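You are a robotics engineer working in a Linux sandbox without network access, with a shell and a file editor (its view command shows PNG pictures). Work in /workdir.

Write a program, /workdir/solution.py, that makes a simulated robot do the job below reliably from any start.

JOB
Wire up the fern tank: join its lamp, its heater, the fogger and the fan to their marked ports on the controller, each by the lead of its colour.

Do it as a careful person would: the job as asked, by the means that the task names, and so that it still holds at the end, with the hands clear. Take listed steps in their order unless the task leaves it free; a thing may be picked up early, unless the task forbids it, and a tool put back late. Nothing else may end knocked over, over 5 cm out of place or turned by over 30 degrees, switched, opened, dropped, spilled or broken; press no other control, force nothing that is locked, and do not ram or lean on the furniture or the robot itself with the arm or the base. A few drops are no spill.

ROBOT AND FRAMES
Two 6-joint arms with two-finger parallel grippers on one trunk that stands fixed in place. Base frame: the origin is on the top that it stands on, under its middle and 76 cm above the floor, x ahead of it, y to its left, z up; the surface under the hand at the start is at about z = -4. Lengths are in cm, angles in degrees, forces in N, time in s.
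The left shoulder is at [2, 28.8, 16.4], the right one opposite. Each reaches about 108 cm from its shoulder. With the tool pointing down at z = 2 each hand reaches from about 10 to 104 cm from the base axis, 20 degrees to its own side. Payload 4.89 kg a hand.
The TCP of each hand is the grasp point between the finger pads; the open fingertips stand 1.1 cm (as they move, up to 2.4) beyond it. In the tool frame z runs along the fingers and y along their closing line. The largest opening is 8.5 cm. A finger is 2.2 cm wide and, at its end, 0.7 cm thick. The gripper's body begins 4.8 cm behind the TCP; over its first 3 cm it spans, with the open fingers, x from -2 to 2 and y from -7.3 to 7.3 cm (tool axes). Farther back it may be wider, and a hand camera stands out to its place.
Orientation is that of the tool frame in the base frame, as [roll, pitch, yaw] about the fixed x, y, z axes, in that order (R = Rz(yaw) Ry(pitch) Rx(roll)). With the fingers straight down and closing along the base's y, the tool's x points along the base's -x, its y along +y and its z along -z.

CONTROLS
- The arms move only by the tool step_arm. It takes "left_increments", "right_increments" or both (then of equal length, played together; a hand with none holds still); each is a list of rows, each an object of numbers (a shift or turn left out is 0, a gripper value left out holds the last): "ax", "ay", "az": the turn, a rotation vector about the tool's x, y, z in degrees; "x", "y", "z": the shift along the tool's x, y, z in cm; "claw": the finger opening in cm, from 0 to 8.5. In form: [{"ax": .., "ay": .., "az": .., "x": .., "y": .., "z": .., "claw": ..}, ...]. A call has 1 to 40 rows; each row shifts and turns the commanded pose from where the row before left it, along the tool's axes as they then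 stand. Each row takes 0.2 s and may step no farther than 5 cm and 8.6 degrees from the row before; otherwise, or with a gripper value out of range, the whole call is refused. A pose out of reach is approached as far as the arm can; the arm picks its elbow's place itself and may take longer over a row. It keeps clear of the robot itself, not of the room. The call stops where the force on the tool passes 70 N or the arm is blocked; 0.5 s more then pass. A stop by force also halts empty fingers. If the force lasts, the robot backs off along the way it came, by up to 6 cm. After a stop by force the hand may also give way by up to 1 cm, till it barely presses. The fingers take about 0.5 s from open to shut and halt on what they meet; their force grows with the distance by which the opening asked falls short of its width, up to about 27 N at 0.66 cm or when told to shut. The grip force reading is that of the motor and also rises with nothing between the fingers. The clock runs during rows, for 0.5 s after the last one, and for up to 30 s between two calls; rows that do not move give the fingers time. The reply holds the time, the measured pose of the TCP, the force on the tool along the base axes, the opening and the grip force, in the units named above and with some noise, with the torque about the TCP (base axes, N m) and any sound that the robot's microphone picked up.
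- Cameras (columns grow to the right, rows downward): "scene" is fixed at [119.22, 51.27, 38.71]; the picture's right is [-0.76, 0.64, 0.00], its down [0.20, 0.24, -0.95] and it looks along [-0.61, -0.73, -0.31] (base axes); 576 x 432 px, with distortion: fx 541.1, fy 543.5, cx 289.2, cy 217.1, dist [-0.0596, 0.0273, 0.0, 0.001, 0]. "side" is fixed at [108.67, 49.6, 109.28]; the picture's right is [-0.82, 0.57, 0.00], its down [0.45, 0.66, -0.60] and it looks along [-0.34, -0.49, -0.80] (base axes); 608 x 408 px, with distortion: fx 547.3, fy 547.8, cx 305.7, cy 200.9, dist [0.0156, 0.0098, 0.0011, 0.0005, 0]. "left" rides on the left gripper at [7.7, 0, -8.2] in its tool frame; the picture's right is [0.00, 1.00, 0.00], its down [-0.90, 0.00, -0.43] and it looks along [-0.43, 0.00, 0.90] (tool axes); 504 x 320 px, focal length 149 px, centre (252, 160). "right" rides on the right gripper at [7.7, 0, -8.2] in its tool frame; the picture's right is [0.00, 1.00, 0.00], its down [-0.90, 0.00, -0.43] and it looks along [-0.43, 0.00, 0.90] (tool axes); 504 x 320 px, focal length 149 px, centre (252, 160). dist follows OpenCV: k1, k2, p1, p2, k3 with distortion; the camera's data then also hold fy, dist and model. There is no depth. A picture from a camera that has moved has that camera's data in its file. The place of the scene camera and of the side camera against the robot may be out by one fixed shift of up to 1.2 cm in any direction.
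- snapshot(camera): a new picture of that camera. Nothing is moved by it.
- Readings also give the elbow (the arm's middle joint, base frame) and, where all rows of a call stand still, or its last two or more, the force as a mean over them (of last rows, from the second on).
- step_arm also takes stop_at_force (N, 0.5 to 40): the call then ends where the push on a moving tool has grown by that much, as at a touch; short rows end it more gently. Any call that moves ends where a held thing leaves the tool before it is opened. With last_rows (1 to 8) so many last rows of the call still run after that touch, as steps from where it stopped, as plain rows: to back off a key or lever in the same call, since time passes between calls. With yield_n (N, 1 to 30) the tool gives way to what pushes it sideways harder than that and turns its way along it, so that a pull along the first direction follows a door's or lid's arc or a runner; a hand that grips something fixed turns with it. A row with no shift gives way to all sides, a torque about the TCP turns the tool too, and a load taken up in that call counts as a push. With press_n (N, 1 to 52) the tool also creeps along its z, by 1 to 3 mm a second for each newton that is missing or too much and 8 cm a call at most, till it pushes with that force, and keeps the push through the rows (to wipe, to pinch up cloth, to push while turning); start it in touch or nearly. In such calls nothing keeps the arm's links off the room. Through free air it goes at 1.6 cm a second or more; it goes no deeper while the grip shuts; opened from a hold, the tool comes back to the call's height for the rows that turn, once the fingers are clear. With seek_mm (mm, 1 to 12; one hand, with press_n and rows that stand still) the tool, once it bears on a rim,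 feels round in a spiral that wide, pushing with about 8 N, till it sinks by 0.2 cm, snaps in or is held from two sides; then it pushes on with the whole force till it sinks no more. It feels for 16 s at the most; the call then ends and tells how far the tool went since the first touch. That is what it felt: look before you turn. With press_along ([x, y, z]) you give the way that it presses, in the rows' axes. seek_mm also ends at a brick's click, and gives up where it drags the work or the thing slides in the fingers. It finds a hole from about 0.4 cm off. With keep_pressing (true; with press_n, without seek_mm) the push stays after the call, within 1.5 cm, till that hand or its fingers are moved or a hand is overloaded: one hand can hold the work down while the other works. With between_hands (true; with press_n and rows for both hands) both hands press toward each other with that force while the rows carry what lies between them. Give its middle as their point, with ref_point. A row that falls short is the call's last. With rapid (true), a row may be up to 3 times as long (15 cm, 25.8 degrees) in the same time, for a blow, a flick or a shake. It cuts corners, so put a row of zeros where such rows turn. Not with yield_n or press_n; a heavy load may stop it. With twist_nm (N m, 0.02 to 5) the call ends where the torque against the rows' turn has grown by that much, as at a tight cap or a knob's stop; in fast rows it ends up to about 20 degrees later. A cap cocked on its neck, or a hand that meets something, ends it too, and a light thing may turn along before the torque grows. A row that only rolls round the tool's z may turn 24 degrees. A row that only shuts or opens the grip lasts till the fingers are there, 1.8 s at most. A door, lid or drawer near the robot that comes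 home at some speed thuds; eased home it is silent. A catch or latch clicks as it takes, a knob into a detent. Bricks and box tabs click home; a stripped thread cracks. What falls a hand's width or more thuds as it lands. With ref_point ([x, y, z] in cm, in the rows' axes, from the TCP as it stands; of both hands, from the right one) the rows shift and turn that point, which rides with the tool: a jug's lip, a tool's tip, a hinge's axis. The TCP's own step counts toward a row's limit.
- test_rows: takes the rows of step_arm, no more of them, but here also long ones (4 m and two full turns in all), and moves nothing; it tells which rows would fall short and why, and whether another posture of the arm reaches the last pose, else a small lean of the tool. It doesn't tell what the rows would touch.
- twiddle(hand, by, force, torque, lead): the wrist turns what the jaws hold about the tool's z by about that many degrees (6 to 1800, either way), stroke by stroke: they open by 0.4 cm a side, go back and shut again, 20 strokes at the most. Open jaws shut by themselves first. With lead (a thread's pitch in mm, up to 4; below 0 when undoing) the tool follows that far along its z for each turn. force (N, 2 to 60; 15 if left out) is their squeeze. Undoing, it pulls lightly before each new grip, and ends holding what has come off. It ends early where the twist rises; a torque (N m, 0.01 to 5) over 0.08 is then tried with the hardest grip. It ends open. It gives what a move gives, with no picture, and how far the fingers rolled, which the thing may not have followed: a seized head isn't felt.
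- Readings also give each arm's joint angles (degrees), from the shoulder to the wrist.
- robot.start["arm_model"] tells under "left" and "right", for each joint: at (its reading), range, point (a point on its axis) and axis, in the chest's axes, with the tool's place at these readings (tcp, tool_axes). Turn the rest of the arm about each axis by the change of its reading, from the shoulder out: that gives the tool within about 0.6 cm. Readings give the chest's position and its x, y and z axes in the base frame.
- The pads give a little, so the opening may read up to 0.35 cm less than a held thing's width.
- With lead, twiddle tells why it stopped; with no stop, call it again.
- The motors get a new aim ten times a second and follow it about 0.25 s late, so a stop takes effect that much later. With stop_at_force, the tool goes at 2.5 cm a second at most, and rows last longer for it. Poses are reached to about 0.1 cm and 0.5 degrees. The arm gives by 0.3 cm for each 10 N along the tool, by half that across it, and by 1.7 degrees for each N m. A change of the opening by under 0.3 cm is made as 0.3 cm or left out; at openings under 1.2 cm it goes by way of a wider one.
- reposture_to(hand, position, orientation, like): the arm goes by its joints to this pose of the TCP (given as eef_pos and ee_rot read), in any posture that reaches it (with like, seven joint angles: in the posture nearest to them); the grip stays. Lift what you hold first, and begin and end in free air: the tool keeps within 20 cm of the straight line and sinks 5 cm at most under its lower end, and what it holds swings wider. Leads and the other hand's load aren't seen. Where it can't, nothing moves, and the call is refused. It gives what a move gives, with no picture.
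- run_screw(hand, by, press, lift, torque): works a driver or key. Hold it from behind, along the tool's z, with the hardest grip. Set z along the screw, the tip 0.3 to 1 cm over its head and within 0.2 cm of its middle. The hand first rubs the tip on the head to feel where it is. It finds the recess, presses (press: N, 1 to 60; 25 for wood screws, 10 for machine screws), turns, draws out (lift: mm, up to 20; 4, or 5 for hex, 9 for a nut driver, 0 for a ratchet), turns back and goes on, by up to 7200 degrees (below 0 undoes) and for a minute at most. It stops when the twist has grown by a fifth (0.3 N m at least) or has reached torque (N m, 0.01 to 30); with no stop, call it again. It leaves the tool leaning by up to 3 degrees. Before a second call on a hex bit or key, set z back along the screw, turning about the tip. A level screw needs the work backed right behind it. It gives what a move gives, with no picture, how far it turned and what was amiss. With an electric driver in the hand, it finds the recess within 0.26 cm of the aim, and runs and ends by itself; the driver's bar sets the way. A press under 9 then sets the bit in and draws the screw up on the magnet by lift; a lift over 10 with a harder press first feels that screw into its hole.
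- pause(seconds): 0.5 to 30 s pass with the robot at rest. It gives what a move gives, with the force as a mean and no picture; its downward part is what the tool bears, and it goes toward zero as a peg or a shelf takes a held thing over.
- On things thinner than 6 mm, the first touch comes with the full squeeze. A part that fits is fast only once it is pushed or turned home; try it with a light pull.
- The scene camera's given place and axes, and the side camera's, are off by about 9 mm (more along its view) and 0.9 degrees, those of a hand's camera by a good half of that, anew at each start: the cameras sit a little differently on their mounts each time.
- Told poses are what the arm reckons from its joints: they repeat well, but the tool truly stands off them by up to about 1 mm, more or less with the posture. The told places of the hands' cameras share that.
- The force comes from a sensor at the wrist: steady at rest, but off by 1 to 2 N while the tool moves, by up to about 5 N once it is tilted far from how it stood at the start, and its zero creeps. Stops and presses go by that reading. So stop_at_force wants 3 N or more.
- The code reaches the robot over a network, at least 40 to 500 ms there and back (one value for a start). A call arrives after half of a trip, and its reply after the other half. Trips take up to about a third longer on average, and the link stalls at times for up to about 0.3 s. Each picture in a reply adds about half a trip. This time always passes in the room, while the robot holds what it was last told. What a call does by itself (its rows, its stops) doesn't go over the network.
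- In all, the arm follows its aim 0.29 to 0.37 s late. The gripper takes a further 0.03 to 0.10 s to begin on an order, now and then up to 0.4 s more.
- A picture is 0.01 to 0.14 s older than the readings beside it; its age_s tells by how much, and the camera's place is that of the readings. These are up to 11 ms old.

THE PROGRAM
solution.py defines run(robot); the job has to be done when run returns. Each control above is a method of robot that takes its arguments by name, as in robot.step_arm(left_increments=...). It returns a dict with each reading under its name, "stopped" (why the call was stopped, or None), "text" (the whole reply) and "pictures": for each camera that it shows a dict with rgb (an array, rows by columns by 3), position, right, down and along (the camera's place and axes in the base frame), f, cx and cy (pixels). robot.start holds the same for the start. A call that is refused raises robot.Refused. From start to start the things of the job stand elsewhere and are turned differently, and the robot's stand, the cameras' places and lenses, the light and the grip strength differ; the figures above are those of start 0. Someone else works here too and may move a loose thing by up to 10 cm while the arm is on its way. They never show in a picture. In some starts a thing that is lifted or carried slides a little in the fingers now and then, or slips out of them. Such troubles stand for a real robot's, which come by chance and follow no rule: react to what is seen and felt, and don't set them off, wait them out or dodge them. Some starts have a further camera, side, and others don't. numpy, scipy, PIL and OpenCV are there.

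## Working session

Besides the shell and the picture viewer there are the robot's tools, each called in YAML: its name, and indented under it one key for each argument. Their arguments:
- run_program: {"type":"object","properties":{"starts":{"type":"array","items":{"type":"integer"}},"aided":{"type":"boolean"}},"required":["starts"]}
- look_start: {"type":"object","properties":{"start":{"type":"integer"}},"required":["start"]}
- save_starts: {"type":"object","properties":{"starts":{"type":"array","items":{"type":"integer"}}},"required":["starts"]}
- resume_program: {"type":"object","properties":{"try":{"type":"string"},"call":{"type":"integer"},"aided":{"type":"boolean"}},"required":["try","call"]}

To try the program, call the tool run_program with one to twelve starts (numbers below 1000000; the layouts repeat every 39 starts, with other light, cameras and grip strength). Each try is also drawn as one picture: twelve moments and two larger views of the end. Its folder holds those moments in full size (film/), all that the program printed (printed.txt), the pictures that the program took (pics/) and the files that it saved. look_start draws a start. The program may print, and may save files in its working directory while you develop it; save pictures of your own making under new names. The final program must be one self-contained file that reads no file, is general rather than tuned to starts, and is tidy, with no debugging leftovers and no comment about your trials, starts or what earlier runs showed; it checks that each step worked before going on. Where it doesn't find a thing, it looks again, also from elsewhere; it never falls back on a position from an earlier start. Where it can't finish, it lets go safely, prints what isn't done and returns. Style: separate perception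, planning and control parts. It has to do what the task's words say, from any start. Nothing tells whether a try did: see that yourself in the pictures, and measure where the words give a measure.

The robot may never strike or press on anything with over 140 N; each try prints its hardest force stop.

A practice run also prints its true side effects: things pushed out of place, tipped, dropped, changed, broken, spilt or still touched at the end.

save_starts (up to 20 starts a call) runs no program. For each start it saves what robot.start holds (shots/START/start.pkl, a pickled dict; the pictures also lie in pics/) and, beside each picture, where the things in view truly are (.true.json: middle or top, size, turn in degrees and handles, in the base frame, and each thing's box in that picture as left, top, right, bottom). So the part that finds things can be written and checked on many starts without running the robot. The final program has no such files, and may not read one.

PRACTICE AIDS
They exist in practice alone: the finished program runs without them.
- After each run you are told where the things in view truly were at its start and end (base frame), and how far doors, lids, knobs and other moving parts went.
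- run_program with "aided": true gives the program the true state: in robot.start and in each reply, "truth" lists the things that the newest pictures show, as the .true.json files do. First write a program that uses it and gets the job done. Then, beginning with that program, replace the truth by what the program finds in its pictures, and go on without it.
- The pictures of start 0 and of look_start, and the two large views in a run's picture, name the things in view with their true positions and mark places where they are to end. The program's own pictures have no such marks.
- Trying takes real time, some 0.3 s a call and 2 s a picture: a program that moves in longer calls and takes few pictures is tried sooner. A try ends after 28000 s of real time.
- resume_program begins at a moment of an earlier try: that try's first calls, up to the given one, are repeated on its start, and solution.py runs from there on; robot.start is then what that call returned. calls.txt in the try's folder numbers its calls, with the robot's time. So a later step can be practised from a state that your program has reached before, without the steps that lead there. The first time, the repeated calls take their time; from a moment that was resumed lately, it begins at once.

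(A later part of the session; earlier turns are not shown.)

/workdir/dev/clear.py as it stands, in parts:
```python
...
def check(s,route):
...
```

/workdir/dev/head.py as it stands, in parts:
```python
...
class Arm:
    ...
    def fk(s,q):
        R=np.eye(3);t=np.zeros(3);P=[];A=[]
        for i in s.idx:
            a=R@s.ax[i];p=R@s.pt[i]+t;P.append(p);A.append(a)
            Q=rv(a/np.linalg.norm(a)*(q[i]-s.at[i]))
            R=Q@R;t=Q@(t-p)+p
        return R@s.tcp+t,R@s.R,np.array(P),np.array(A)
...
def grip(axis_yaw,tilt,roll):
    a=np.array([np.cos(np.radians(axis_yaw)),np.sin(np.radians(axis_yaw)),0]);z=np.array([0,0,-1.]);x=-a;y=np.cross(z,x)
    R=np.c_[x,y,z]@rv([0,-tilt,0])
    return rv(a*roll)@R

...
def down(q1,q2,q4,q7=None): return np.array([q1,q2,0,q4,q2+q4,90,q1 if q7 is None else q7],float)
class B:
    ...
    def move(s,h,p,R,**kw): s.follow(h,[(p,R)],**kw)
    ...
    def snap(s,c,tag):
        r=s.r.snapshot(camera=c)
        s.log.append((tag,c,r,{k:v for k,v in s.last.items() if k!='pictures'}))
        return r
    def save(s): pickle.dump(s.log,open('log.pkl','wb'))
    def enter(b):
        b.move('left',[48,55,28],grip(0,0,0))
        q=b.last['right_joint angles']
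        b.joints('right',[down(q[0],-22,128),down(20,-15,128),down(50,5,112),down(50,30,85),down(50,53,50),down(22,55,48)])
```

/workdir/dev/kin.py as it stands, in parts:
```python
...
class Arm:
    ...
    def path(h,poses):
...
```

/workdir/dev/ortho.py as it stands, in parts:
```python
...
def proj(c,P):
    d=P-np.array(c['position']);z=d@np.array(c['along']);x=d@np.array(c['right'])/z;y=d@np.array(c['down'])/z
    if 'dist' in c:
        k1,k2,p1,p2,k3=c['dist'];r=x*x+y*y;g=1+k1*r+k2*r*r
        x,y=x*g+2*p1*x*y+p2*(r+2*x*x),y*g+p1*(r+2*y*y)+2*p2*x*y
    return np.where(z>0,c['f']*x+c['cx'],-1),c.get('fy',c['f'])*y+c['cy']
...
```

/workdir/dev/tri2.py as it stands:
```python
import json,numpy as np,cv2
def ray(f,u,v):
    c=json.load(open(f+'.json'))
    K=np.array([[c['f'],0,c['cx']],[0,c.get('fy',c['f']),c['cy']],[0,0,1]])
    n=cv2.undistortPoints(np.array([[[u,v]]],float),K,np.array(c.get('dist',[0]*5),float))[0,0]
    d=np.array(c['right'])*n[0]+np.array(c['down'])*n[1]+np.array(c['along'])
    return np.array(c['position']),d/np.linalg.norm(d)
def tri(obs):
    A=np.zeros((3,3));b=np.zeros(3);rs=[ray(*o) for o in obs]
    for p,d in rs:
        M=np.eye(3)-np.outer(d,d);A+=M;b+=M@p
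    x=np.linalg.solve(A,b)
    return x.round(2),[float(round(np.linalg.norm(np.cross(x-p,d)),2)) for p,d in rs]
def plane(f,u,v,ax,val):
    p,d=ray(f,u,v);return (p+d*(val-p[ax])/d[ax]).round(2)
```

View /workdir/dev/z.png

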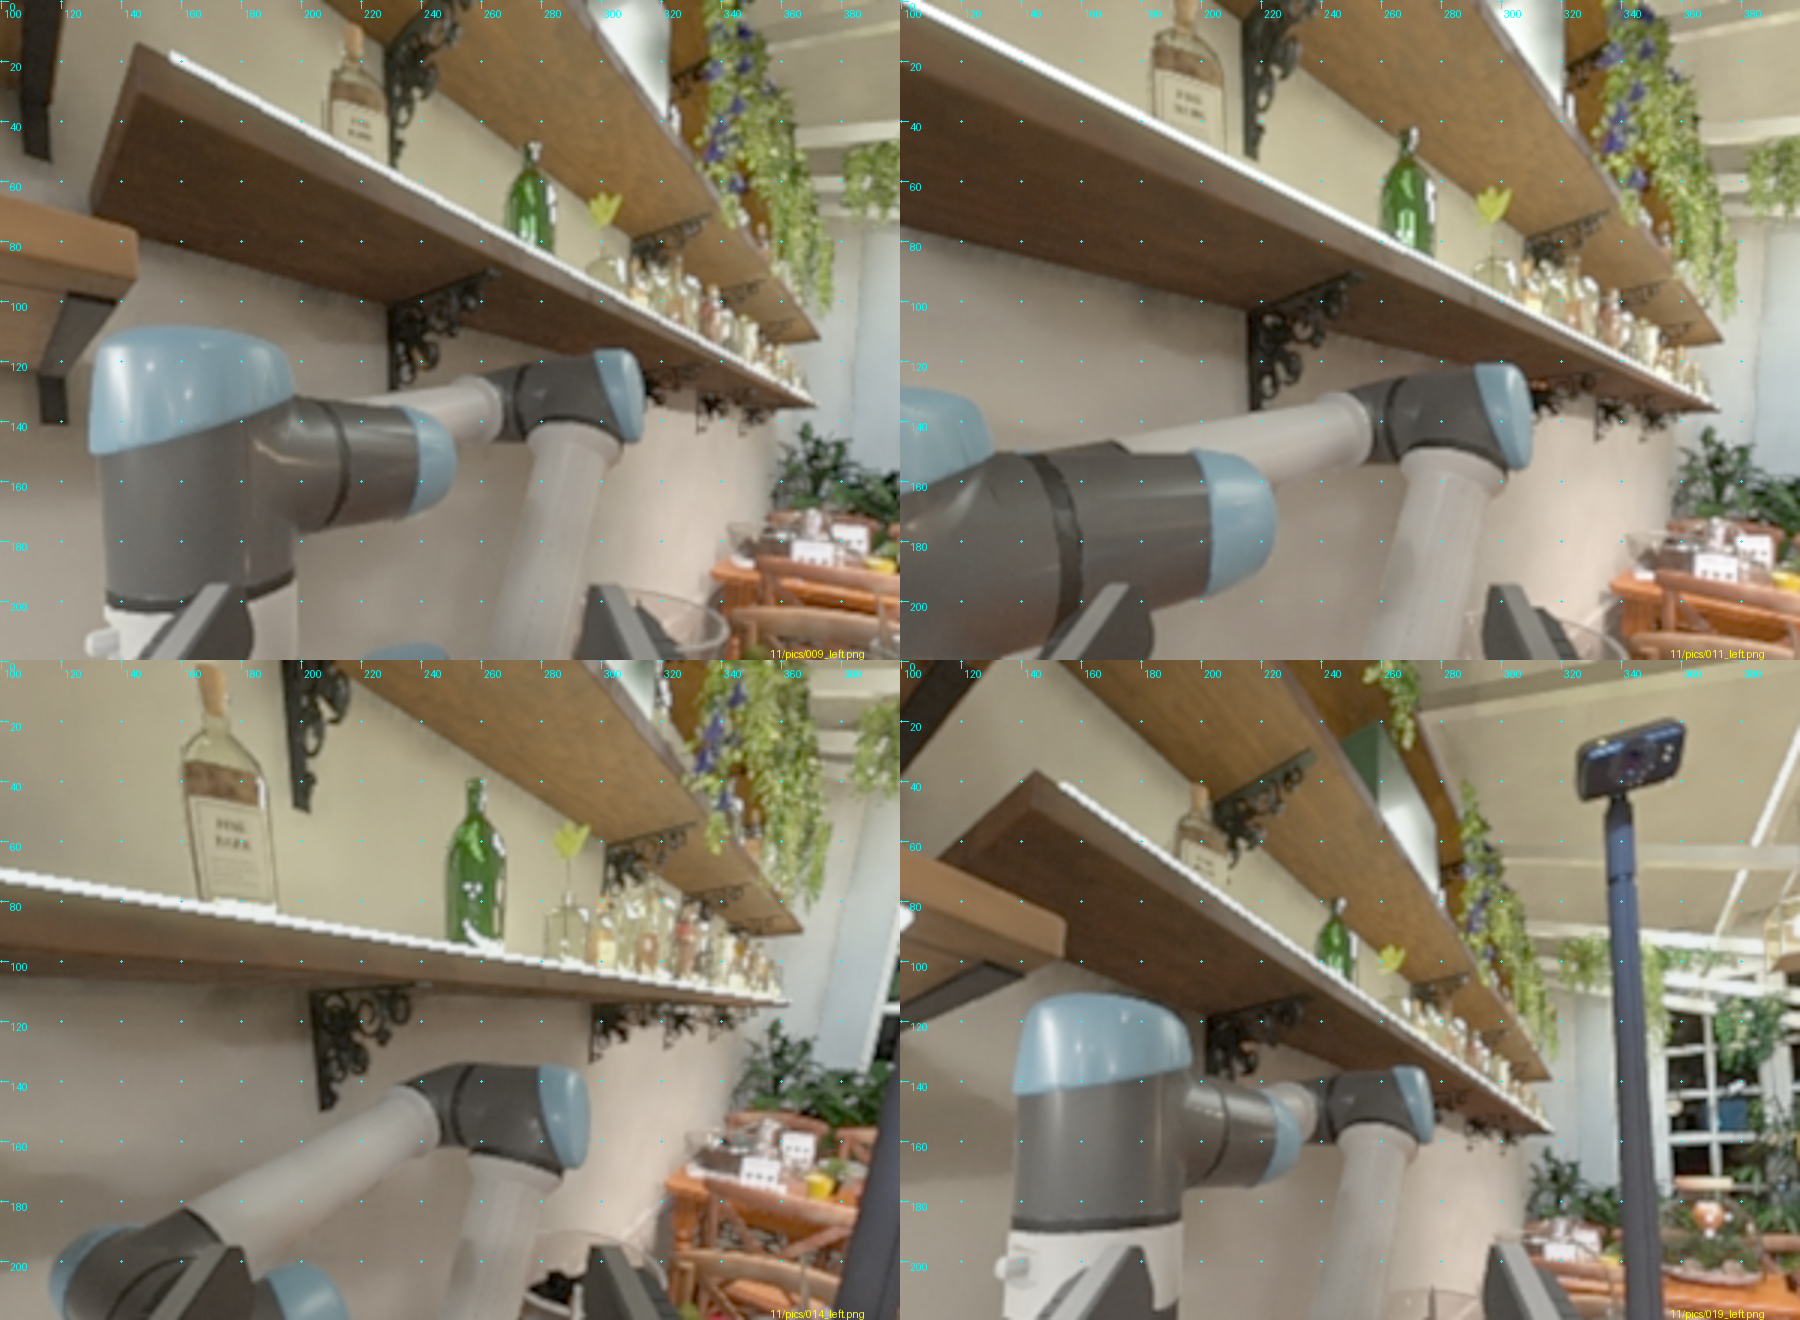

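```bash
cd /workdir; python3 - <<'E'
import sys;sys.path.insert(0,'/workdir/dev')
from tri2 import *
d='/workdir/runs/006_start11/pics/%03d_left'
print('dark top',tri([(d%9,145,14),(d%19,145,37)]),'bottom',tri([(d%9,146,29),(d%19,144,48)]))
print('br tip',tri([(d%9,266,90),(d%19,237,112),(d%11,254,90),(d%14,243,108)]))
print('br wall',tri([(d%9,229,101),(d%19,202,118),(d%11,216,103),(d%14,203,110)]))
print('br bottom',tri([(d%9,230,130),(d%11,217,136),(d%14,207,149)]))
print('light top',tri([(d%9,145,77),(d%19,154,86)]),'bottom',tri([(d%9,145,93),(d%19,155,99)]))
print('light bracket',tri([(d%9,138,100),(d%19,141,104)]))
for z in(63,64,64.5,65,66):print(z,plane(d%9,146,29,2,z),plane(d%9,130,71,2,z),plane(d%9,260,86,2,z),plane(d%11,100,20,2,z),plane(d%11,100,75,2,z),plane(d%19,144,48,2,z))
E
```

```text
dark top (array([ 31.02, -35.44,  70.05]), [0.18, 0.18]) bottom (array([ 30.89, -35.9 ,  67.92]), [0.14, 0.14])
br tip (array([ -4.59, -37.79,  67.69]), [0.24, 0.53, 0.3, 0.27])
br wall (array([ -2.42, -56.6 ,  67.76]), [0.19, 0.24, 0.22, 0.16])
br bottom (array([  1.41, -50.15,  54.3 ]), [0.53, 0.23, 0.32])
light top (array([ 33.06, -26.39,  55.67]), [0.05, 0.05]) bottom (array([ 33.29, -25.42,  53.3 ]), [0.09, 0.09])
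light bracket (array([ 33.52, -29.1 ,  53.3 ]), [0.07, 0.07])
63 [ 32.4 -28.2  63. ] [ 32.63 -43.54  63.  ] [  7.75 -29.28  63.  ] [ 28.95 -27.76  63.  ] [ 29.15 -43.96  63.  ] [ 33.38 -29.6   63.  ]
64 [ 32.11 -29.72  64.  ] [ 32.35 -45.97  64.  ] [  6.   -30.86  64.  ] [ 28.93 -29.42  64.  ] [ 29.14 -46.78  64.  ] [ 32.85 -30.92  64.  ]
64.5 [ 31.96 -30.47  64.5 ] [ 32.22 -47.18  64.5 ] [  5.13 -31.65  64.5 ] [ 28.91 -30.25  64.5 ] [ 29.14 -48.19  64.5 ] [ 32.59 -31.58  64.5 ]
65 [ 31.82 -31.23  65.  ] [ 32.08 -48.39  65.  ] [  4.25 -32.44  65.  ] [ 28.9  -31.08  65.  ] [ 29.13 -49.61  65.  ] [ 32.32 -32.24  65.  ]
66 [ 31.53 -32.75  66.  ] [ 31.8  -50.82  66.  ] [  2.5  -34.02  66.  ] [ 28.88 -32.74  66.  ] [ 29.12 -52.43  66.  ] [ 31.79 -33.57  66.  ]
```

```bash
cd /workdir; cp dev/head.py solution.py; cat >> solution.py <<'E'
def eul(R): return [float(v) for v in Rot.from_matrix(R).as_euler('xyz',degrees=True)]
def run(robot):
    b=B(robot)
    print(b.last['right_joint angles'])
    r=robot.pause(seconds=2);print(r['right_eef_pos'],r['right_ee_rot'],r['text'][r['text'].index('chest axes'):],[l for l in r['text'].split('\n') if 'leant' in l])
    b.move('left',[48,55,28],grip(0,0,0))
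    for q in (down(22,55,48),down(35,45,60),down(50,30,85),down(40,10,110),down(15,8,112),down(0,2,116)):
        p,R=b.arm['right'].fk(q)[:2]
        try:
            r=robot.reposture_to(hand='right',position=[float(v) for v in p],orientation=eul(R),like=[float(v) for v in q])
            print('OK',q,r['t'],r['stopped'],r['right_joint angles'],r['text'][r['text'].index('chest axes'):],[l for l in r['text'].split('\n') if 'leant' in l])
            break
        except robot.Refused as e: print('refused',q,e)
E
```

```text
(no output)
```

run_program:
  starts: [2,11,3]

```text
start 2: the program ran to its end; ended at 8 s after 3 calls; force stops 0; side effects: pressed on kit shelves with the arm or base; picture: runs/007_start2/film.png
truly, at the start (base frame, cm): blue lead middle [66.7, -17.6, -2.7]; blue barrel plug middle [92.8, -17.2, -2.3], turned 58.0 degrees; blue barrel plug middle [40.6, -17.9, -2.3], turned -68.0 degrees; yellow lead middle [70.7, -14.1, -2.7]; yellow barrel plug middle [96.7, -13.8, -2.3], turned 74.0 degrees; yellow barrel plug middle [44.6, -14.5, -2.3], turned -64.0 degrees; green lead middle [66.6, -10.7, -2.7]; green barrel plug middle [92.7, -10.4, -2.3], turned 84.0 degrees; green barrel plug middle [40.6, -11.1, -2.3], turned -57.0 degrees; red lead middle [70.6, -7.3, -2.7]; red barrel plug middle [96.7, -7.0, -2.3], turned 84.0 degrees; red barrel plug middle [44.5, -7.7, -2.3], turned -36.0 degrees; fogger middle [49.0, -26.6, 6.0], turned 178.0 degrees; airing fan middle [36.3, -27.2, 3.9], turned -179.0 degrees; climate set board middle [68.7, -18.7, -1.2], turned -179.0 degrees; controller middle [76.8, -26.6, 0.5], turned -179.0 degrees
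truly, at the end (base frame, cm): blue lead middle [66.7, -17.6, -2.7]; blue barrel plug middle [92.8, -17.2, -2.3], turned 58.0 degrees; blue barrel plug middle [40.6, -17.9, -2.3], turned -68.0 degrees; yellow lead middle [70.7, -14.1, -2.7]; yellow barrel plug middle [96.7, -13.8, -2.3], turned 74.0 degrees; yellow barrel plug middle [44.6, -14.5, -2.3], turned -64.0 degrees; green lead middle [66.6, -10.7, -2.7]; green barrel plug middle [92.7, -10.4, -2.3], turned 84.0 degrees; green barrel plug middle [40.6, -11.1, -2.3], turned -57.0 degrees; red lead middle [70.6, -7.3, -2.7]; red barrel plug middle [96.7, -7.0, -2.3], turned 84.0 degrees; red barrel plug middle [44.5, -7.7, -2.3], turned -36.0 degrees; fogger middle [49.0, -26.6, 6.0], turned 178.0 degrees; climate set board middle [68.7, -18.7, -1.2], turned -179.0 degrees; airing fan middle [36.3, -27.2, 3.9], turned -179.0 degrees; controller middle [76.8, -26.6, 0.5], turned -179.0 degrees
[0.5, 0.8, 0.0, 116.5, 117.0, 90.1, 0.5]
[51.19, -28.28, 16.62] [-179.9, -0.4, 179.9] chest axes: [[1.0, 0.0, 0.0], [0.0, 1.0, 0.0], [0.0, 0.0, 1.0]] []
left [48. 55. 28.] err [-0.03  0.06 -0.07] [-0.2 -0.  -0. ] None t 5.4 F [0.0, 0.1, 0.4] w 8.52 q [-35.1, -9.2, 0.0, 108.3]
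OK [ 22.  55.   0.  48. 103.  90.  22.] 8.1 stopped (right hand): the arm was blocked (forearm on something outside); the commanded pose is now the measured one [3.9, 9.3, 0.0, 107.9, 115.3, 90.3, 4.4] chest axes: [[1.0, 0.0, 0.0], [0.0, 1.0, 0.0], [0.0, 0.0, 1.0]]
hardest press of base, trunk or arm so far: 594 N
stops so far: 1
stopped (right hand): the arm was blocked (forearm on something outside); the commanded pose is now the measured one ['the right forearm leant on something, up to 619 N']

start 11: the program ran to its end; ended at 8 s after 3 calls; force stops 0; side effects: pressed on shelf with the arm or base; picture: runs/007_start11/film.png
truly, at the start (base frame, cm): blue lead middle [66.4, -17.0, -2.7]; blue barrel plug middle [92.5, -18.3, -2.3], turned 77.0 degrees; blue barrel plug middle [40.4, -15.7, -2.3], turned -81.0 degrees; yellow lead middle [70.6, -13.8, -2.7]; yellow barrel plug middle [96.6, -15.1, -2.3], turned 81.0 degrees; yellow barrel plug middle [44.5, -12.5, -2.3], turned -81.0 degrees; green lead middle [66.7, -10.2, -2.7]; green barrel plug middle [92.8, -11.5, -2.3], turned 85.0 degrees; green barrel plug middle [40.7, -9.0, -2.3], turned -84.0 degrees; red lead middle [70.9, -7.0, -2.7]; red barrel plug middle [96.9, -8.3, -2.3], turned 83.0 degrees; red barrel plug middle [44.9, -5.8, -2.3], turned -78.0 degrees; airing fan middle [35.5, -24.7, 3.9], turned 177.0 degrees; fogger middle [48.0, -25.3, 6.0], turned 177.0 degrees; climate set board middle [68.3, -18.3, -1.2], turned 177.0 degrees; controller middle [75.9, -26.7, 0.5], turned 177.0 degrees
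truly, at the end (base frame, cm): blue lead middle [66.4, -17.0, -2.7]; blue barrel plug middle [92.5, -18.3, -2.3], turned 77.0 degrees; blue barrel plug middle [40.4, -15.7, -2.3], turned -81.0 degrees; yellow lead middle [70.6, -13.8, -2.7]; yellow barrel plug middle [96.6, -15.1, -2.3], turned 81.0 degrees; yellow barrel plug middle [44.5, -12.5, -2.3], turned -81.0 degrees; green lead middle [66.7, -10.2, -2.7]; green barrel plug middle [92.8, -11.5, -2.3], turned 85.0 degrees; green barrel plug middle [40.7, -9.0, -2.3], turned -84.0 degrees; red lead middle [70.9, -7.0, -2.7]; red barrel plug middle [96.9, -8.3, -2.3], turned 83.0 degrees; red barrel plug middle [44.9, -5.8, -2.3], turned -78.0 degrees; airing fan middle [35.5, -24.7, 3.9], turned 177.0 degrees; fogger middle [48.0, -25.3, 6.0], turned 177.0 degrees; climate set board middle [68.3, -18.3, -1.2], turned 177.0 degrees
[9.5, -30.6, 0.0, 131.3, 100.7, 90.0, 9.5]
[30.29, -24.31, 21.5] [180.0, 0.0, -180.0] chest axes: [[1.0, 0.0, 0.0], [0.0, 1.0, 0.0], [0.0, 0.0, 1.0]] []
left [48. 55. 28.] err [ 0.08 -0.07  0.05] [-0.2  0.1 -0. ] None t 6.3 F [0.5, 0.0, 0.2] w 8.51 q [-34.9, -9.2, 0.0, 108.1]
OK [ 22.  55.   0.  48. 103.  90.  22.] 8.3 stopped (right hand): the arm was blocked (forearm on something outside); the commanded pose is now the measured one [9.5, -27.7, 0.0, 128.3, 100.6, 90.0, 9.5] chest axes: [[1.0, 0.0, 0.0], [0.0, 1.0, 0.0], [0.0, 0.0, 1.0]]
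hardest press of base, trunk or arm so far: 259 N
stops so far: 1
stopped (right hand): the arm was blocked (forearm on something outside); the commanded pose is now the measured one ['the right forearm leant on something, up to 281 N']

start 3: the program ran to its end; ended at 7 s after 3 calls; force stops 0; side effects: none; picture: runs/007_start3/film.png
truly, at the start (base frame, cm): blue lead middle [60.9, -17.7, -2.7]; blue barrel plug middle [87.0, -17.3, -2.3], turned 81.0 degrees; blue barrel plug middle [34.8, -18.1, -2.3], turned -78.0 degrees; yellow lead middle [64.9, -14.2, -2.7]; yellow barrel plug middle [90.9, -13.8, -2.3], turned 85.0 degrees; yellow barrel plug middle [38.8, -14.6, -2.3], turned -78.0 degrees; green lead middle [60.8, -10.9, -2.7]; green barrel plug middle [86.9, -10.5, -2.3], turned 89.0 degrees; green barrel plug middle [34.7, -11.3, -2.3], turned -80.0 degrees; red lead middle [64.7, -7.4, -2.7]; red barrel plug middle [90.8, -7.0, -2.3], turned 87.0 degrees; red barrel plug middle [38.7, -7.8, -2.3], turned -75.0 degrees; fogger middle [43.0, -27.2, 6.0], turned -179.0 degrees; airing fan middle [30.5, -27.4, 3.9], turned -179.0 degrees; climate set board middle [62.9, -18.9, -1.2], turned -179.0 degrees; controller middle [71.0, -26.7, 0.5], turned -179.0 degrees
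truly, at the end (base frame, cm): blue lead middle [60.9, -17.7, -2.7]; blue barrel plug middle [87.0, -17.3, -2.3], turned 81.0 degrees; blue barrel plug middle [34.8, -18.1, -2.3], turned -78.0 degrees; yellow lead middle [64.9, -14.2, -2.7]; yellow barrel plug middle [90.9, -13.8, -2.3], turned 85.0 degrees; yellow barrel plug middle [38.8, -14.6, -2.3], turned -78.0 degrees; green lead middle [60.8, -10.9, -2.7]; green barrel plug middle [86.9, -10.5, -2.3], turned 89.0 degrees; green barrel plug middle [34.7, -11.3, -2.3], turned -80.0 degrees; red lead middle [64.7, -7.4, -2.7]; red barrel plug middle [90.8, -7.0, -2.3], turned 87.0 degrees; red barrel plug middle [38.7, -7.8, -2.3], turned -75.0 degrees; fogger middle [43.0, -27.2, 6.0], turned -179.0 degrees; airing fan middle [30.5, -27.4, 3.9], turned -179.0 degrees; climate set board middle [62.9, -18.9, -1.2], turned -179.0 degrees; controller middle [71.0, -26.7, 0.5], turned -179.0 degrees
[-21.0, -27.2, 0.0, 136.9, 109.6, 90.0, -21.0]
[36.4, -39.27, 16.77] [179.9, -0.1, 180.0] chest axes: [[1.0, 0.0, 0.0], [0.0, 1.0, 0.0], [0.0, 0.0, 1.0]] []
left [48. 55. 28.] err [-0.03 -0.02  0.08] [-0.2  0.1 -0. ] None t 5.9 F [0.1, -0.3, 0.6] w 8.51 q [-35.0, -9.3, 0.0, 108.2]
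OK [ 22.  55.   0.  48. 103.  90.  22.] 7.4 stopped (right hand): the arm was blocked (forearm on something outside); the commanded pose is now the measured one [-12.9, -12.0, 0.0, 120.8, 108.1, 90.3, -12.9] chest axes: [[1.0, 0.0001, -0.0001], [-0.0001, 1.0, 0.0003], [0.0001, -0.0003, 1.0]]
stops so far: 1
stopped (right hand): the arm was blocked (forearm on something outside); the commanded pose is now the measured one ['the right forearm leant on something, up to 90 N']
```

```bash
cd /workdir; python3 - <<'E'
import sys,json,glob,numpy as np,cv2
from PIL import Image
sys.path.insert(0,'/workdir/dev')
from ortho import proj
acc=[]
k=12
X,Z=np.meshgrid(np.arange(-38,42,1/k),np.arange(18,-4,-1/k))
rows=[]
for s in (7,12,15,26,29):
    T={t['name']:t for f in glob.glob(f'shots/{s}/pics/*.true.json') for t in json.load(open(f))['things']}
    b=T['climate set board'];a=np.radians(b['yaw']-180);ex=np.array([np.cos(a),np.sin(a),0]);ey=np.array([-np.sin(a),np.cos(a),0])
    P=np.array([*b['centre'][:2],0])+X[...,None]*ex-3.0*ey+Z[...,None]*np.array([0,0,1])
    c=json.load(open(f'shots/{s}/pics/000_scene.json'));im=np.array(Image.open(f'shots/{s}/pics/000_scene.png').convert('RGB'))
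    u,v=proj(c,P);o=cv2.remap(im,u.astype('f4'),v.astype('f4'),cv2.INTER_CUBIC)
    for x in range(-35,42,5): cv2.line(o,((x+38)*k,0),((x+38)*k,12),(0,255,255));cv2.putText(o,str(x),((x+38)*k+2,22),0,0.35,(0,255,255))
    for z in range(-3,18,3): cv2.line(o,(0,(18-z)*k),(12,(18-z)*k),(0,255,255));cv2.putText(o,str(z),(14,(18-z)*k+3),0,0.35,(0,255,255))
    rows.append(o)
Image.fromarray(np.vstack(rows)).save('dev/z.png')
E
```

```text
(no output)
```

View /workdir/dev/z.png

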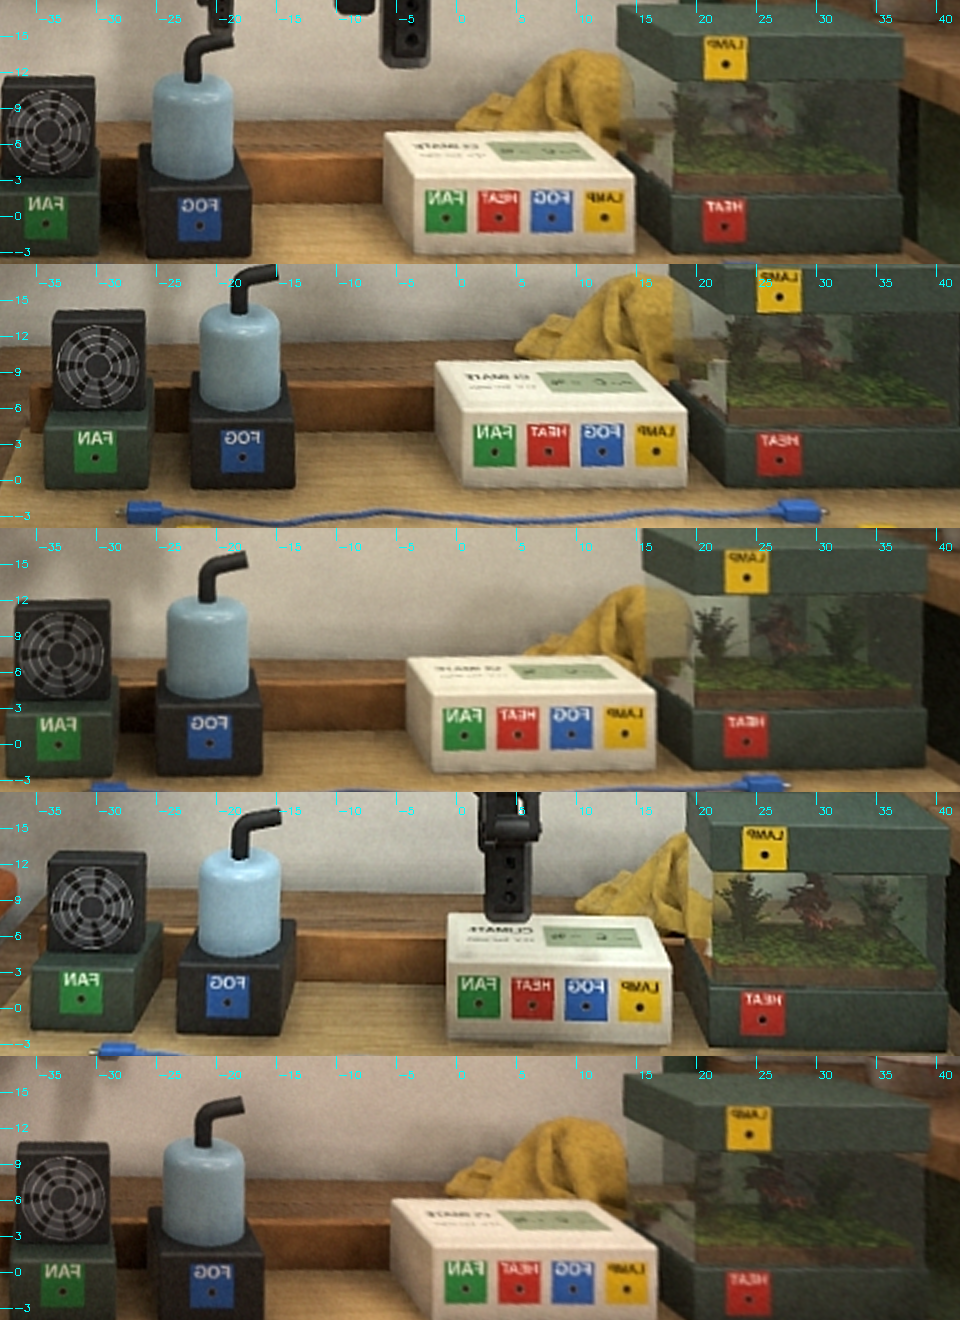

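```bash
cd /workdir; cat > dev/probe_def.py <<'E'
def fold(q1,q2,q4=148,pitch=55,q6=125): return np.array([q1,q2,0,q4,q2+q4+pitch,q6,0.0],float)
E
python3 - <<'E'
import sys;sys.path.insert(0,'/workdir/dev')
from clear import *
exec(open('/workdir/dev/probe_def.py').read())
for q6 in (60,125):
  for q1 in (10,0,-10,-20,-28):
    b,a,W=check(11,lambda q:[fold(q[0],-32,140,30,q6),fold(q1,-32,q6=q6),fold(q1,5,q6=q6)])
    print(q6,q1,{k:v for k,v in b.items() if v[0]<6},a.fk(W[2])[0],a.fk(W[3])[0])
E
```

```text
60 10 {'dark': (1.3, 'elbow', 2.8)} [ 36.7 -10.7  31.4] [45.3 -9.2 20. ]
60 0 {'dark': (1.3, 'elbow', 2.8), 'fogger': (4.2, 'f2', 3.0), 'fan': (5.4, 'cam', 3.0)} [ 41.6 -16.5  31.4] [ 50.4 -16.5  20. ]
60 -10 {'dark': (1.3, 'elbow', 2.8), 'fogger': (2.8, 'cam', 3.0), 'bottle': (5.5, 'cam', 3.0), 'fan': (5.8, 'cam', 3.0)} [ 45.5 -23.1  31.4] [ 54.2 -24.6  20. ]
60 -20 {'wall': (2.7, 'w1', 3.0), 'dark': (1.3, 'elbow', 2.8)} [ 48.2 -30.2  31.4] [ 56.5 -33.2  20. ]
60 -28 {'wall': (0.1, 'w1', 3.0), 'dark': (1.3, 'elbow', 2.8)} [ 49.4 -36.2  31.4] [ 57.2 -40.3  20. ]
125 10 {'dark': (1.3, 'elbow', 2.8), 'fogger': (5.0, 'body', 3.0)} [ 40.2 -36.4  32.1] [ 48.9 -34.9  20.6]
125 0 {'dark': (1.3, 'elbow', 2.8)} [ 40.7 -42.5  32.1] [ 49.5 -42.5  20.6]
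125 -10 {'wall': (2.9, 'f2', 3.0), 'dark': (1.3, 'elbow', 2.8)} [ 40.1 -48.5  32.1] [ 48.7 -50.   20.6]
125 -20 {'wall': (-1.0, 'f2', 2.1), 'dark': (1.3, 'elbow', 2.8)} [ 38.4 -54.3  32.1] [ 46.7 -57.3  20.6]
125 -28 {'wall': (-3.1, 'w3', 3.0), 'dark': (1.3, 'elbow', 2.8)} [ 36.4 -58.7  32.1] [ 44.2 -62.8  20.6]
```

```bash
cd /workdir; cat dev/head.py dev/probe_def.py > solution.py; cat >> solution.py <<'E'
def go(b,q,rate=3.0):
    a=b.arm['right'];q0=np.array(b.last['right_joint angles']);p0,R0=a.fk(q0)[:2];rows=[]
    n=int(np.ceil(np.abs(q-q0).max()/rate))
    for k in range(1,n+1):
        p,R=a.fk(q0+(q-q0)*k/n)[:2];d=R0.T@(p-p0);w=Rot.from_matrix(R0.T@R).as_rotvec(degrees=True)
        rows.append(dict(zip(('x','y','z','ax','ay','az'),map(float,[*d,*w]))));p0,R0=p,R
    for i in range(0,len(rows),40):
        b.last=b.r.step_arm(right_increments=rows[i:i+40])
    return [l for l in b.last['text'].split('\n') if 'leant' in l or 'stopped' in l or 'short' in l]
def run(robot):
    b=B(robot);np.set_printoptions(precision=1)
    b.move('left',[48,55,28],grip(0,0,0))
    q=np.array(b.last['right_joint angles'])
    if q[1]<-10:
        print(go(b,fold(q[0],-32,140,30,60)))
        for q1 in (10,0,-10,-18,-26):
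            print('to',q1,go(b,fold(q1,-32,q6=60)))
            for q2 in np.arange(-31,5,1.0):
                m=go(b,fold(q1,q2,q6=60),0.34)
                if m: break
            qq=np.array(b.last['right_joint angles']);print(q1,q2,qq,b.arm['right'].fk(qq)[2][2],m)
            if not m: break
            print('back',go(b,fold(q1,-32,q6=60)))
    else:
        print(go(b,np.array([q[0],6,0,115,160,75,q[6]])),go(b,fold(q[0],6,q6=60)))
        for q1 in (30,20,10,0,-10,-18,-26):
            print('to',q1,go(b,fold(q1,6,q6=60)))
            for q2 in np.arange(5,-30,-1.0):
                m=go(b,fold(q1,q2,q6=60),0.34)
                if m: break
            qq=np.array(b.last['right_joint angles']);print(q1,q2,qq,b.arm['right'].fk(qq)[2][2],m)
            print('back',go(b,fold(q1,6,q6=60)))
E
```

```text
(no output)
```

run_program:
  starts: [11,0]

```text
start 11: the program ran to its end; ended at 182 s after 100 calls; force stops 0; side effects: none; picture: runs/008_start11/film.png
truly, at the start (base frame, cm): blue lead middle [66.4, -17.0, -2.7]; blue barrel plug middle [92.5, -18.3, -2.3], turned 77.0 degrees; blue barrel plug middle [40.4, -15.7, -2.3], turned -81.0 degrees; yellow lead middle [70.6, -13.8, -2.7]; yellow barrel plug middle [96.6, -15.1, -2.3], turned 81.0 degrees; yellow barrel plug middle [44.5, -12.5, -2.3], turned -81.0 degrees; green lead middle [66.7, -10.2, -2.7]; green barrel plug middle [92.8, -11.5, -2.3], turned 85.0 degrees; green barrel plug middle [40.7, -9.0, -2.3], turned -84.0 degrees; red lead middle [70.9, -7.0, -2.7]; red barrel plug middle [96.9, -8.3, -2.3], turned 83.0 degrees; red barrel plug middle [44.9, -5.8, -2.3], turned -78.0 degrees; airing fan middle [35.5, -24.7, 3.9], turned 177.0 degrees;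 fogger middle [48.0, -25.3, 6.0], turned 177.0 degrees; climate set board middle [68.3, -18.3, -1.2], turned 177.0 degrees; controller middle [75.9, -26.7, 0.5], turned 177.0 degrees
truly, at the end (base frame, cm): blue lead middle [66.4, -17.0, -2.7]; blue barrel plug middle [92.5, -18.3, -2.3], turned 77.0 degrees; blue barrel plug middle [40.4, -15.7, -2.3], turned -81.0 degrees; yellow lead middle [70.6, -13.8, -2.7]; yellow barrel plug middle [96.6, -15.1, -2.3], turned 81.0 degrees; yellow barrel plug middle [44.5, -12.5, -2.3], turned -81.0 degrees; green lead middle [66.7, -10.2, -2.7]; green barrel plug middle [92.8, -11.5, -2.3], turned 85.0 degrees; green barrel plug middle [40.7, -9.0, -2.3], turned -84.0 degrees; red lead middle [70.9, -7.0, -2.7]; red barrel plug middle [96.9, -8.3, -2.3], turned 83.0 degrees; red barrel plug middle [44.9, -5.8, -2.3], turned -78.0 degrees; fogger middle [48.0, -25.3, 6.0], turned 177.0 degrees; controller middle [75.9, -26.7, 0.5], turned 177.0 degrees; climate set board middle [68.3, -18.3, -1.2], turned 177.0 degrees; airing fan middle [35.5, -24.7, 3.9], turned 177.0 degrees
left [48. 55. 28.] err [ 0.1 -0.   0. ] [-0.2 -0.  -0. ] None t 3.4 F [0.0, 0.3, 0.2] w 8.51 q [-34.9, -9.1, 0.0, 108.1]
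[]
to 10 []
10 -23.0 [ 10.1 -23.2   0.  147.9 179.6  60.2  -0.1] [-10.6 -44.2  55.5] ['the right forearm leant on something, up to 5 N']
back ['the right forearm leant on something, up to 6 N']
to 0 []
0 -20.0 [ -0.1 -20.2   0.  148.3 184.2  60.1   0.6] [ -8.7 -41.3  56.3] ['the right forearm leant on something, up to 74 N', 'stopped in row 5 (right hand): the arm was blocked (forearm on something outside); the commanded pose is now the measured one']
back ['the right forearm leant on something, up to 23 N']
to -10 []
-10 -17.0 [ -9.9 -18.1   0.  147.9 184.7  60.3   0.1] [ -6.9 -39.   56.8] ['the right forearm leant on something, up to 77 N', 'stopped in row 2 (right hand): the arm was blocked (forearm on something outside); the commanded pose is now the measured one']
back []
to -18 []
-18 -15.0 [-18.4 -15.9   0.  148.  187.5  59.4  -0.4] [ -4.8 -37.7  57.3] ['the right forearm leant on something, up to 73 N', 'stopped in row 3 (right hand): the arm was blocked (forearm on something outside); the commanded pose is now the measured one']
back ['the right forearm leant on something, up to 5 N']
to -26 []
-26 4.0 [-25.9   4.1   0.  148.  207.4  60.2   0.7] [  9.  -42.7  58.8] []

start 0: the program ran to its end; ended at 218 s after 124 calls; force stops 0; side effects: none; picture: runs/008_start0/film.png
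truly, at the start (base frame, cm): blue lead middle [65.7, -17.1, -2.7]; blue barrel plug middle [91.8, -17.3, -2.3], turned 80.0 degrees; blue barrel plug middle [39.6, -17.0, -2.3], turned -79.0 degrees; yellow lead middle [69.8, -13.7, -2.7]; yellow barrel plug middle [95.8, -13.9, -2.3], turned 83.0 degrees; yellow barrel plug middle [43.7, -13.6, -2.3], turned -79.0 degrees; green lead middle [65.7, -10.3, -2.7]; green barrel plug middle [91.8, -10.5, -2.3], turned 87.0 degrees; green barrel plug middle [39.7, -10.2, -2.3], turned -81.0 degrees; red lead middle [69.8, -7.0, -2.7]; red barrel plug middle [95.9, -7.1, -2.3], turned 86.0 degrees; red barrel plug middle [43.7, -6.8, -2.3], turned -76.0 degrees; fogger middle [47.7, -26.2, 6.0], turned 180.0 degrees; airing fan middle [35.2, -26.1, 3.9], turned 180.0 degrees; climate set board middle [67.7, -18.3, -1.2], turned 180.0 degrees; controller middle [75.7, -26.4, 0.5], turned 180.0 degrees
truly, at the end (base frame, cm): blue lead middle [65.7, -17.1, -2.7]; blue barrel plug middle [91.8, -17.3, -2.3], turned 80.0 degrees; blue barrel plug middle [39.6, -17.0, -2.3], turned -79.0 degrees; yellow lead middle [69.8, -13.7, -2.7]; yellow barrel plug middle [95.8, -13.9, -2.3], turned 83.0 degrees; yellow barrel plug middle [43.7, -13.6, -2.3], turned -79.0 degrees; green lead middle [65.7, -10.3, -2.7]; green barrel plug middle [91.8, -10.5, -2.3], turned 87.0 degrees; green barrel plug middle [39.7, -10.2, -2.3], turned -81.0 degrees; red lead middle [69.8, -7.0, -2.7]; red barrel plug middle [95.9, -7.1, -2.3], turned 86.0 degrees; red barrel plug middle [43.7, -6.8, -2.3], turned -76.0 degrees; fogger middle [47.7, -26.2, 6.0], turned 180.0 degrees; controller middle [75.7, -26.4, 0.5], turned 180.0 degrees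; climate set board middle [67.7, -18.3, -1.2], turned 180.0 degrees; airing fan middle [35.2, -26.1, 3.9], turned 180.0 degrees
left [48. 55. 28.] err [-0.   0.   0.1] [-0.2  0.1 -0. ] None t 3.0 F [0.0, -0.5, -0.4] w 8.52 q [-35.1, -9.3, 0.0, 108.2]
[] []
to 30 []
30 -4.0 [ 29.9  -4.2   0.  147.8 198.   59.8   0.1] [  3.  -42.9  58.8] ['the right forearm leant on something, up to 22 N']
back ['the right forearm leant on something, up to 26 N']
to 20 []
20 -5.0 [ 19.4  -2.5   0.  146.9 198.4  59.7  -0.4] [  4.  -42.   58.9] ['the right forearm leant on something, up to 81 N', 'stopped in row 5 (right hand): the arm was blocked (forearm on something outside); the commanded pose is now the measured one']
back []
to 10 []
10 -5.0 [ 10.   -4.9   0.  148.  197.9  60.   -0.2] [  2.3 -41.9  58.8] ['the right forearm leant on something, up to 25 N']
back ['the right forearm leant on something, up to 25 N']
to 0 []
0 -6.0 [  0.3  -2.8   0.  146.7 198.6  60.1   0.2] [  3.9 -41.3  58.9] ['the right forearm leant on something, up to 81 N', 'stopped in row 4 (right hand): the arm was blocked (forearm on something outside); the commanded pose is now the measured one']
back []
to -10 []
-10 -7.0 [-10.1  -6.8   0.  148.  196.   59.8  -0.2] [  1.2 -40.4  58.6] ['the right forearm leant on something, up to 31 N']
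back ['the right forearm leant on something, up to 35 N']
to -18 []
-18 -9.0 [-16.7  -5.2   0.  147.  197.   61.3   0.9] [  2.5 -40.2  58.7] ['the right forearm leant on something, up to 82 N', 'stopped in row 4 (right hand): the arm was blocked (forearm on something outside); the commanded pose is now the measured one']
back []
to -26 []
-26 -29.0 [-26.  -28.9   0.  148.3 174.7  60.    0.4] [-12.1 -32.4  53.6] []
back []
```

```bash
cd /workdir; cat > dev/route_def.py <<'E'
def cfg(q1,q2,q4,pitch=0,q6=90,q7=None): return np.array([q1,q2,0,q4,q2+q4+pitch,q6,q1 if q7 is None else q7],float)
def route(q,qa=-36,qb=50):
    W=[]
    if q[1]<-5:
        W+=[cfg(q[0],q[1],q[3]+4,35,70,q[6]),cfg(q[0],q[1],150,70,62,0),cfg(qa,q[1],155,75,62,0),cfg(qa,4,155,75,62,0),cfg(-10,5,150,75,62,0)]
    else:
        W+=[cfg(q[0],q[1],q[3]+1,25,90,q[6]),cfg(q[0],4,135,65,80,q[6])]
    W+=[cfg(25,6,140,65,80,10),cfg(qb,8,120,20,90,30),cfg(qb,30,88,0,90,40),cfg(qb,54,50,0,90,40),cfg(22,55,48,0,90,22)]
    return W
E
python3 - <<'E'
import sys;sys.path.insert(0,'/workdir/dev')
import clear
from clear import *
exec(open('/workdir/dev/route_def.py').read())
for s in (0,2,1,11,3,15,27,12,13,26):
    b,a,W=check(s,route);print(s,{k:v for k,v in b.items() if v[0]<6 and k!='dark'})
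for q in W: print(q,a.fk(q)[0])
E
python3 - <<'E'
h=open('/workdir/dev/head.py').read()
h=h[:h.index('    def enter(b)')]+'''    def go(b,h,q,rate=3.0):
        a=b.arm[h];q0=np.array(b.last[h+'_joint angles']);p0,R0=a.fk(q0)[:2];rows=[]
        n=int(np.ceil(np.abs(q-q0).max()/rate))
        while True:
            P=[a.fk(q0+(q-q0)*k/n)[:2] for k in range(n+1)]
            rows=[[*(R0.T@(p-p0)),*Rot.from_matrix(R0.T@R).as_rotvec(degrees=True)] for (p0,R0),(p,R) in zip(P,P[1:])]
            if max(np.linalg.norm(r[:3]) for r in rows)<4.5 and max(np.linalg.norm(r[3:]) for r in rows)<8.3: break
            n+=1
        rows=[dict(zip(('x','y','z','ax','ay','az'),map(float,r))) for r in rows];m=[]
        for i in range(0,len(rows),40):
            b.last=b.r.step_arm(**{h+'_increments':rows[i:i+40]})
            m+=[l for l in b.last['text'].split('\\n') if 'leant' in l or 'stopped' in l or 'short' in l]
            if m: break
        if m or np.abs(np.array(b.last[h+'_joint angles'])-q).max()>1: print('go',q,b.last[h+'_joint angles'],m)
        return m
    def enter(b):
        b.move('left',[48,55,28],grip(0,0,0))
        for q in route(b.last['right_joint angles']):
            if b.go('right',q): raise SystemError
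'''+open('/workdir/dev/route_def.py').read()
open('/workdir/dev/head.py','w').write(h)
open('/workdir/solution.py','w').write(h+'''
def run(robot):
    b=B(robot);np.set_printoptions(precision=1)
    b.move('left',[48,55,28],grip(0,0,0))
    fan=[t for t in robot.start['truth'] if t['name']=='airing fan'][0]['centre']
    for q in route(b.last['right_joint angles'],-39,45 if fan[0]<34 else 55):
        if b.go('right',q,0.8): break
    print(b.last['right_joint angles'])
    b.move('left',[40,20,30],grip(0,0,0));b.move('left',[35,10,25],grip(-90,20,0));b.move('left',[35,10,25],grip(-160,45,0))
    print([(t['name'],t['centre'],t['yaw']) for t in b.snap('left','a')['truth'] if 'card' in t['name']])
''')
E
```

```text
0 {'shelf': (1.9, 'fore', 0.0), 'card': (0.5, 'shoulder', 4.0), 'fogger': (2.9, 'f2', 0.0), 'bottle': (5.0, 'f2', 0.0)}
2 {'shelf': (3.1, 'fore', 0.0), 'card': (0.5, 'shoulder', 4.0), 'fogger': (1.4, 'f1', 0.0), 'bottle': (4.8, 'f1', 0.0)}
1 {'shelf': (5.4, 'w1', 0.0), 'wall': (0.2, 'w1', 4.0), 'card': (0.5, 'shoulder', 7.0)}
11 {'wall': (0.2, 'w1', 4.0), 'card': (0.5, 'shoulder', 7.0), 'fogger': (5.8, 'cam', 5.1)}
3 {'shelf': (2.8, 'fore', 8.0), 'wall': (0.3, 'w1', 4.0), 'card': (4.8, 'shoulder', 9.0), 'fogger': (4.9, 'cam', 4.9)}
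15 {'shelf': (2.7, 'fore', 8.0), 'wall': (0.2, 'w1', 4.0), 'card': (4.8, 'shoulder', 9.0), 'fogger': (4.9, 'cam', 5.2)}
27 {'shelf': (2.7, 'fore', 8.0), 'wall': (0.2, 'w1', 4.0), 'card': (4.8, 'shoulder', 9.0), 'fogger': (4.9, 'cam', 5.1)}
12 {'shelf': (3.7, 'elbow', 4.0), 'wall': (5.2, 'w1', 4.0), 'card': (4.3, 'shoulder', 9.0), 'fogger': (4.6, 'cam', 4.6)}
13 {'shelf': (3.7, 'fore', 0.0), 'wall': (5.3, 'w1', 4.0), 'card': (4.3, 'shoulder', 9.0), 'fogger': (4.7, 'cam', 4.7), 'fan': (5.9, 'shoulder', 4.0)}
26 {'shelf': (3.7, 'elbow', 4.0), 'wall': (5.2, 'w1', 4.0), 'card': (4.3, 'shoulder', 9.0), 'fogger': (4.6, 'cam', 4.6)}
[  5.6 -36.3   0.  130.4  94.2  90.    5.5] [ 28.5 -26.4  23.6]
[  5.6 -36.3   0.  134.4 133.2  70.    5.5] [ 38.6 -17.1  32.2]
[  5.6 -36.3   0.  150.  183.7  62.    0. ] [ 37.7 -14.   37. ]
[-36.  -36.3   0.  155.  193.7  62.    0. ] [ 46.8 -41.1  35.9]
[-36.   4.   0. 155. 234.  62.   0.] [ 53.1 -45.6  26.3]
[-10.   5.   0. 150. 230.  62.   0.] [ 53.1 -25.2  27.3]
[ 25.   6.   0. 140. 211.  80.  10.] [45.9 -4.  25.2]
[ 50.   8.   0. 120. 148.  90.  30.] [30.8  8.3 15. ]
[ 50.  30.   0.  88. 118.  90.  40.] [38.1 17.  10.6]
[ 50.  54.   0.  50. 104.  90.  40.] [48.7 29.7  7.7]
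[ 22.  55.   0.  48. 103.  90.  22.] [77.9  1.5  7.7]
```

```bash
cd /workdir; python3 - <<'E'
for f in ('dev/route_def.py','dev/head.py','solution.py'):
    s=open(f).read()
    s=s.replace("cfg(qa,q[1],155,75,62,0),cfg(qa,4,155,75,62,0),cfg(-10,5,150,75,62,0)]","cfg(qa,q[1],157,75,62,0),cfg(qa,-8,157,75,62,0),cfg(-22,2,155,75,62,0),cfg(-5,5,148,75,62,0)]").replace("qa=-36","qa=-35").replace(",-39,45",",-39,45")
    open(f,'w').write(s)
E
python3 - <<'E'
import sys;sys.path.insert(0,'/workdir/dev')
from clear import *
exec(open('/workdir/dev/route_def.py').read())
for s in (1,11,15,12):
    b,a,W=check(s,route);print(s,{k:v for k,v in b.items() if v[0]<6 and k!='dark'})
E
```

```text
1 {'shelf': (5.4, 'w1', 0.0), 'wall': (2.0, 'w1', 4.0), 'card': (0.5, 'shoulder', 8.0)}
11 {'wall': (2.0, 'w1', 4.0), 'card': (0.5, 'shoulder', 8.0)}
15 {'shelf': (2.7, 'fore', 9.0), 'wall': (2.0, 'w1', 4.0), 'card': (4.8, 'shoulder', 10.0), 'fogger': (5.4, 'cam', 5.7)}
12 {'shelf': (3.8, 'fore', 0.0), 'card': (4.3, 'shoulder', 10.0), 'fogger': (4.6, 'cam', 5.0)}
```

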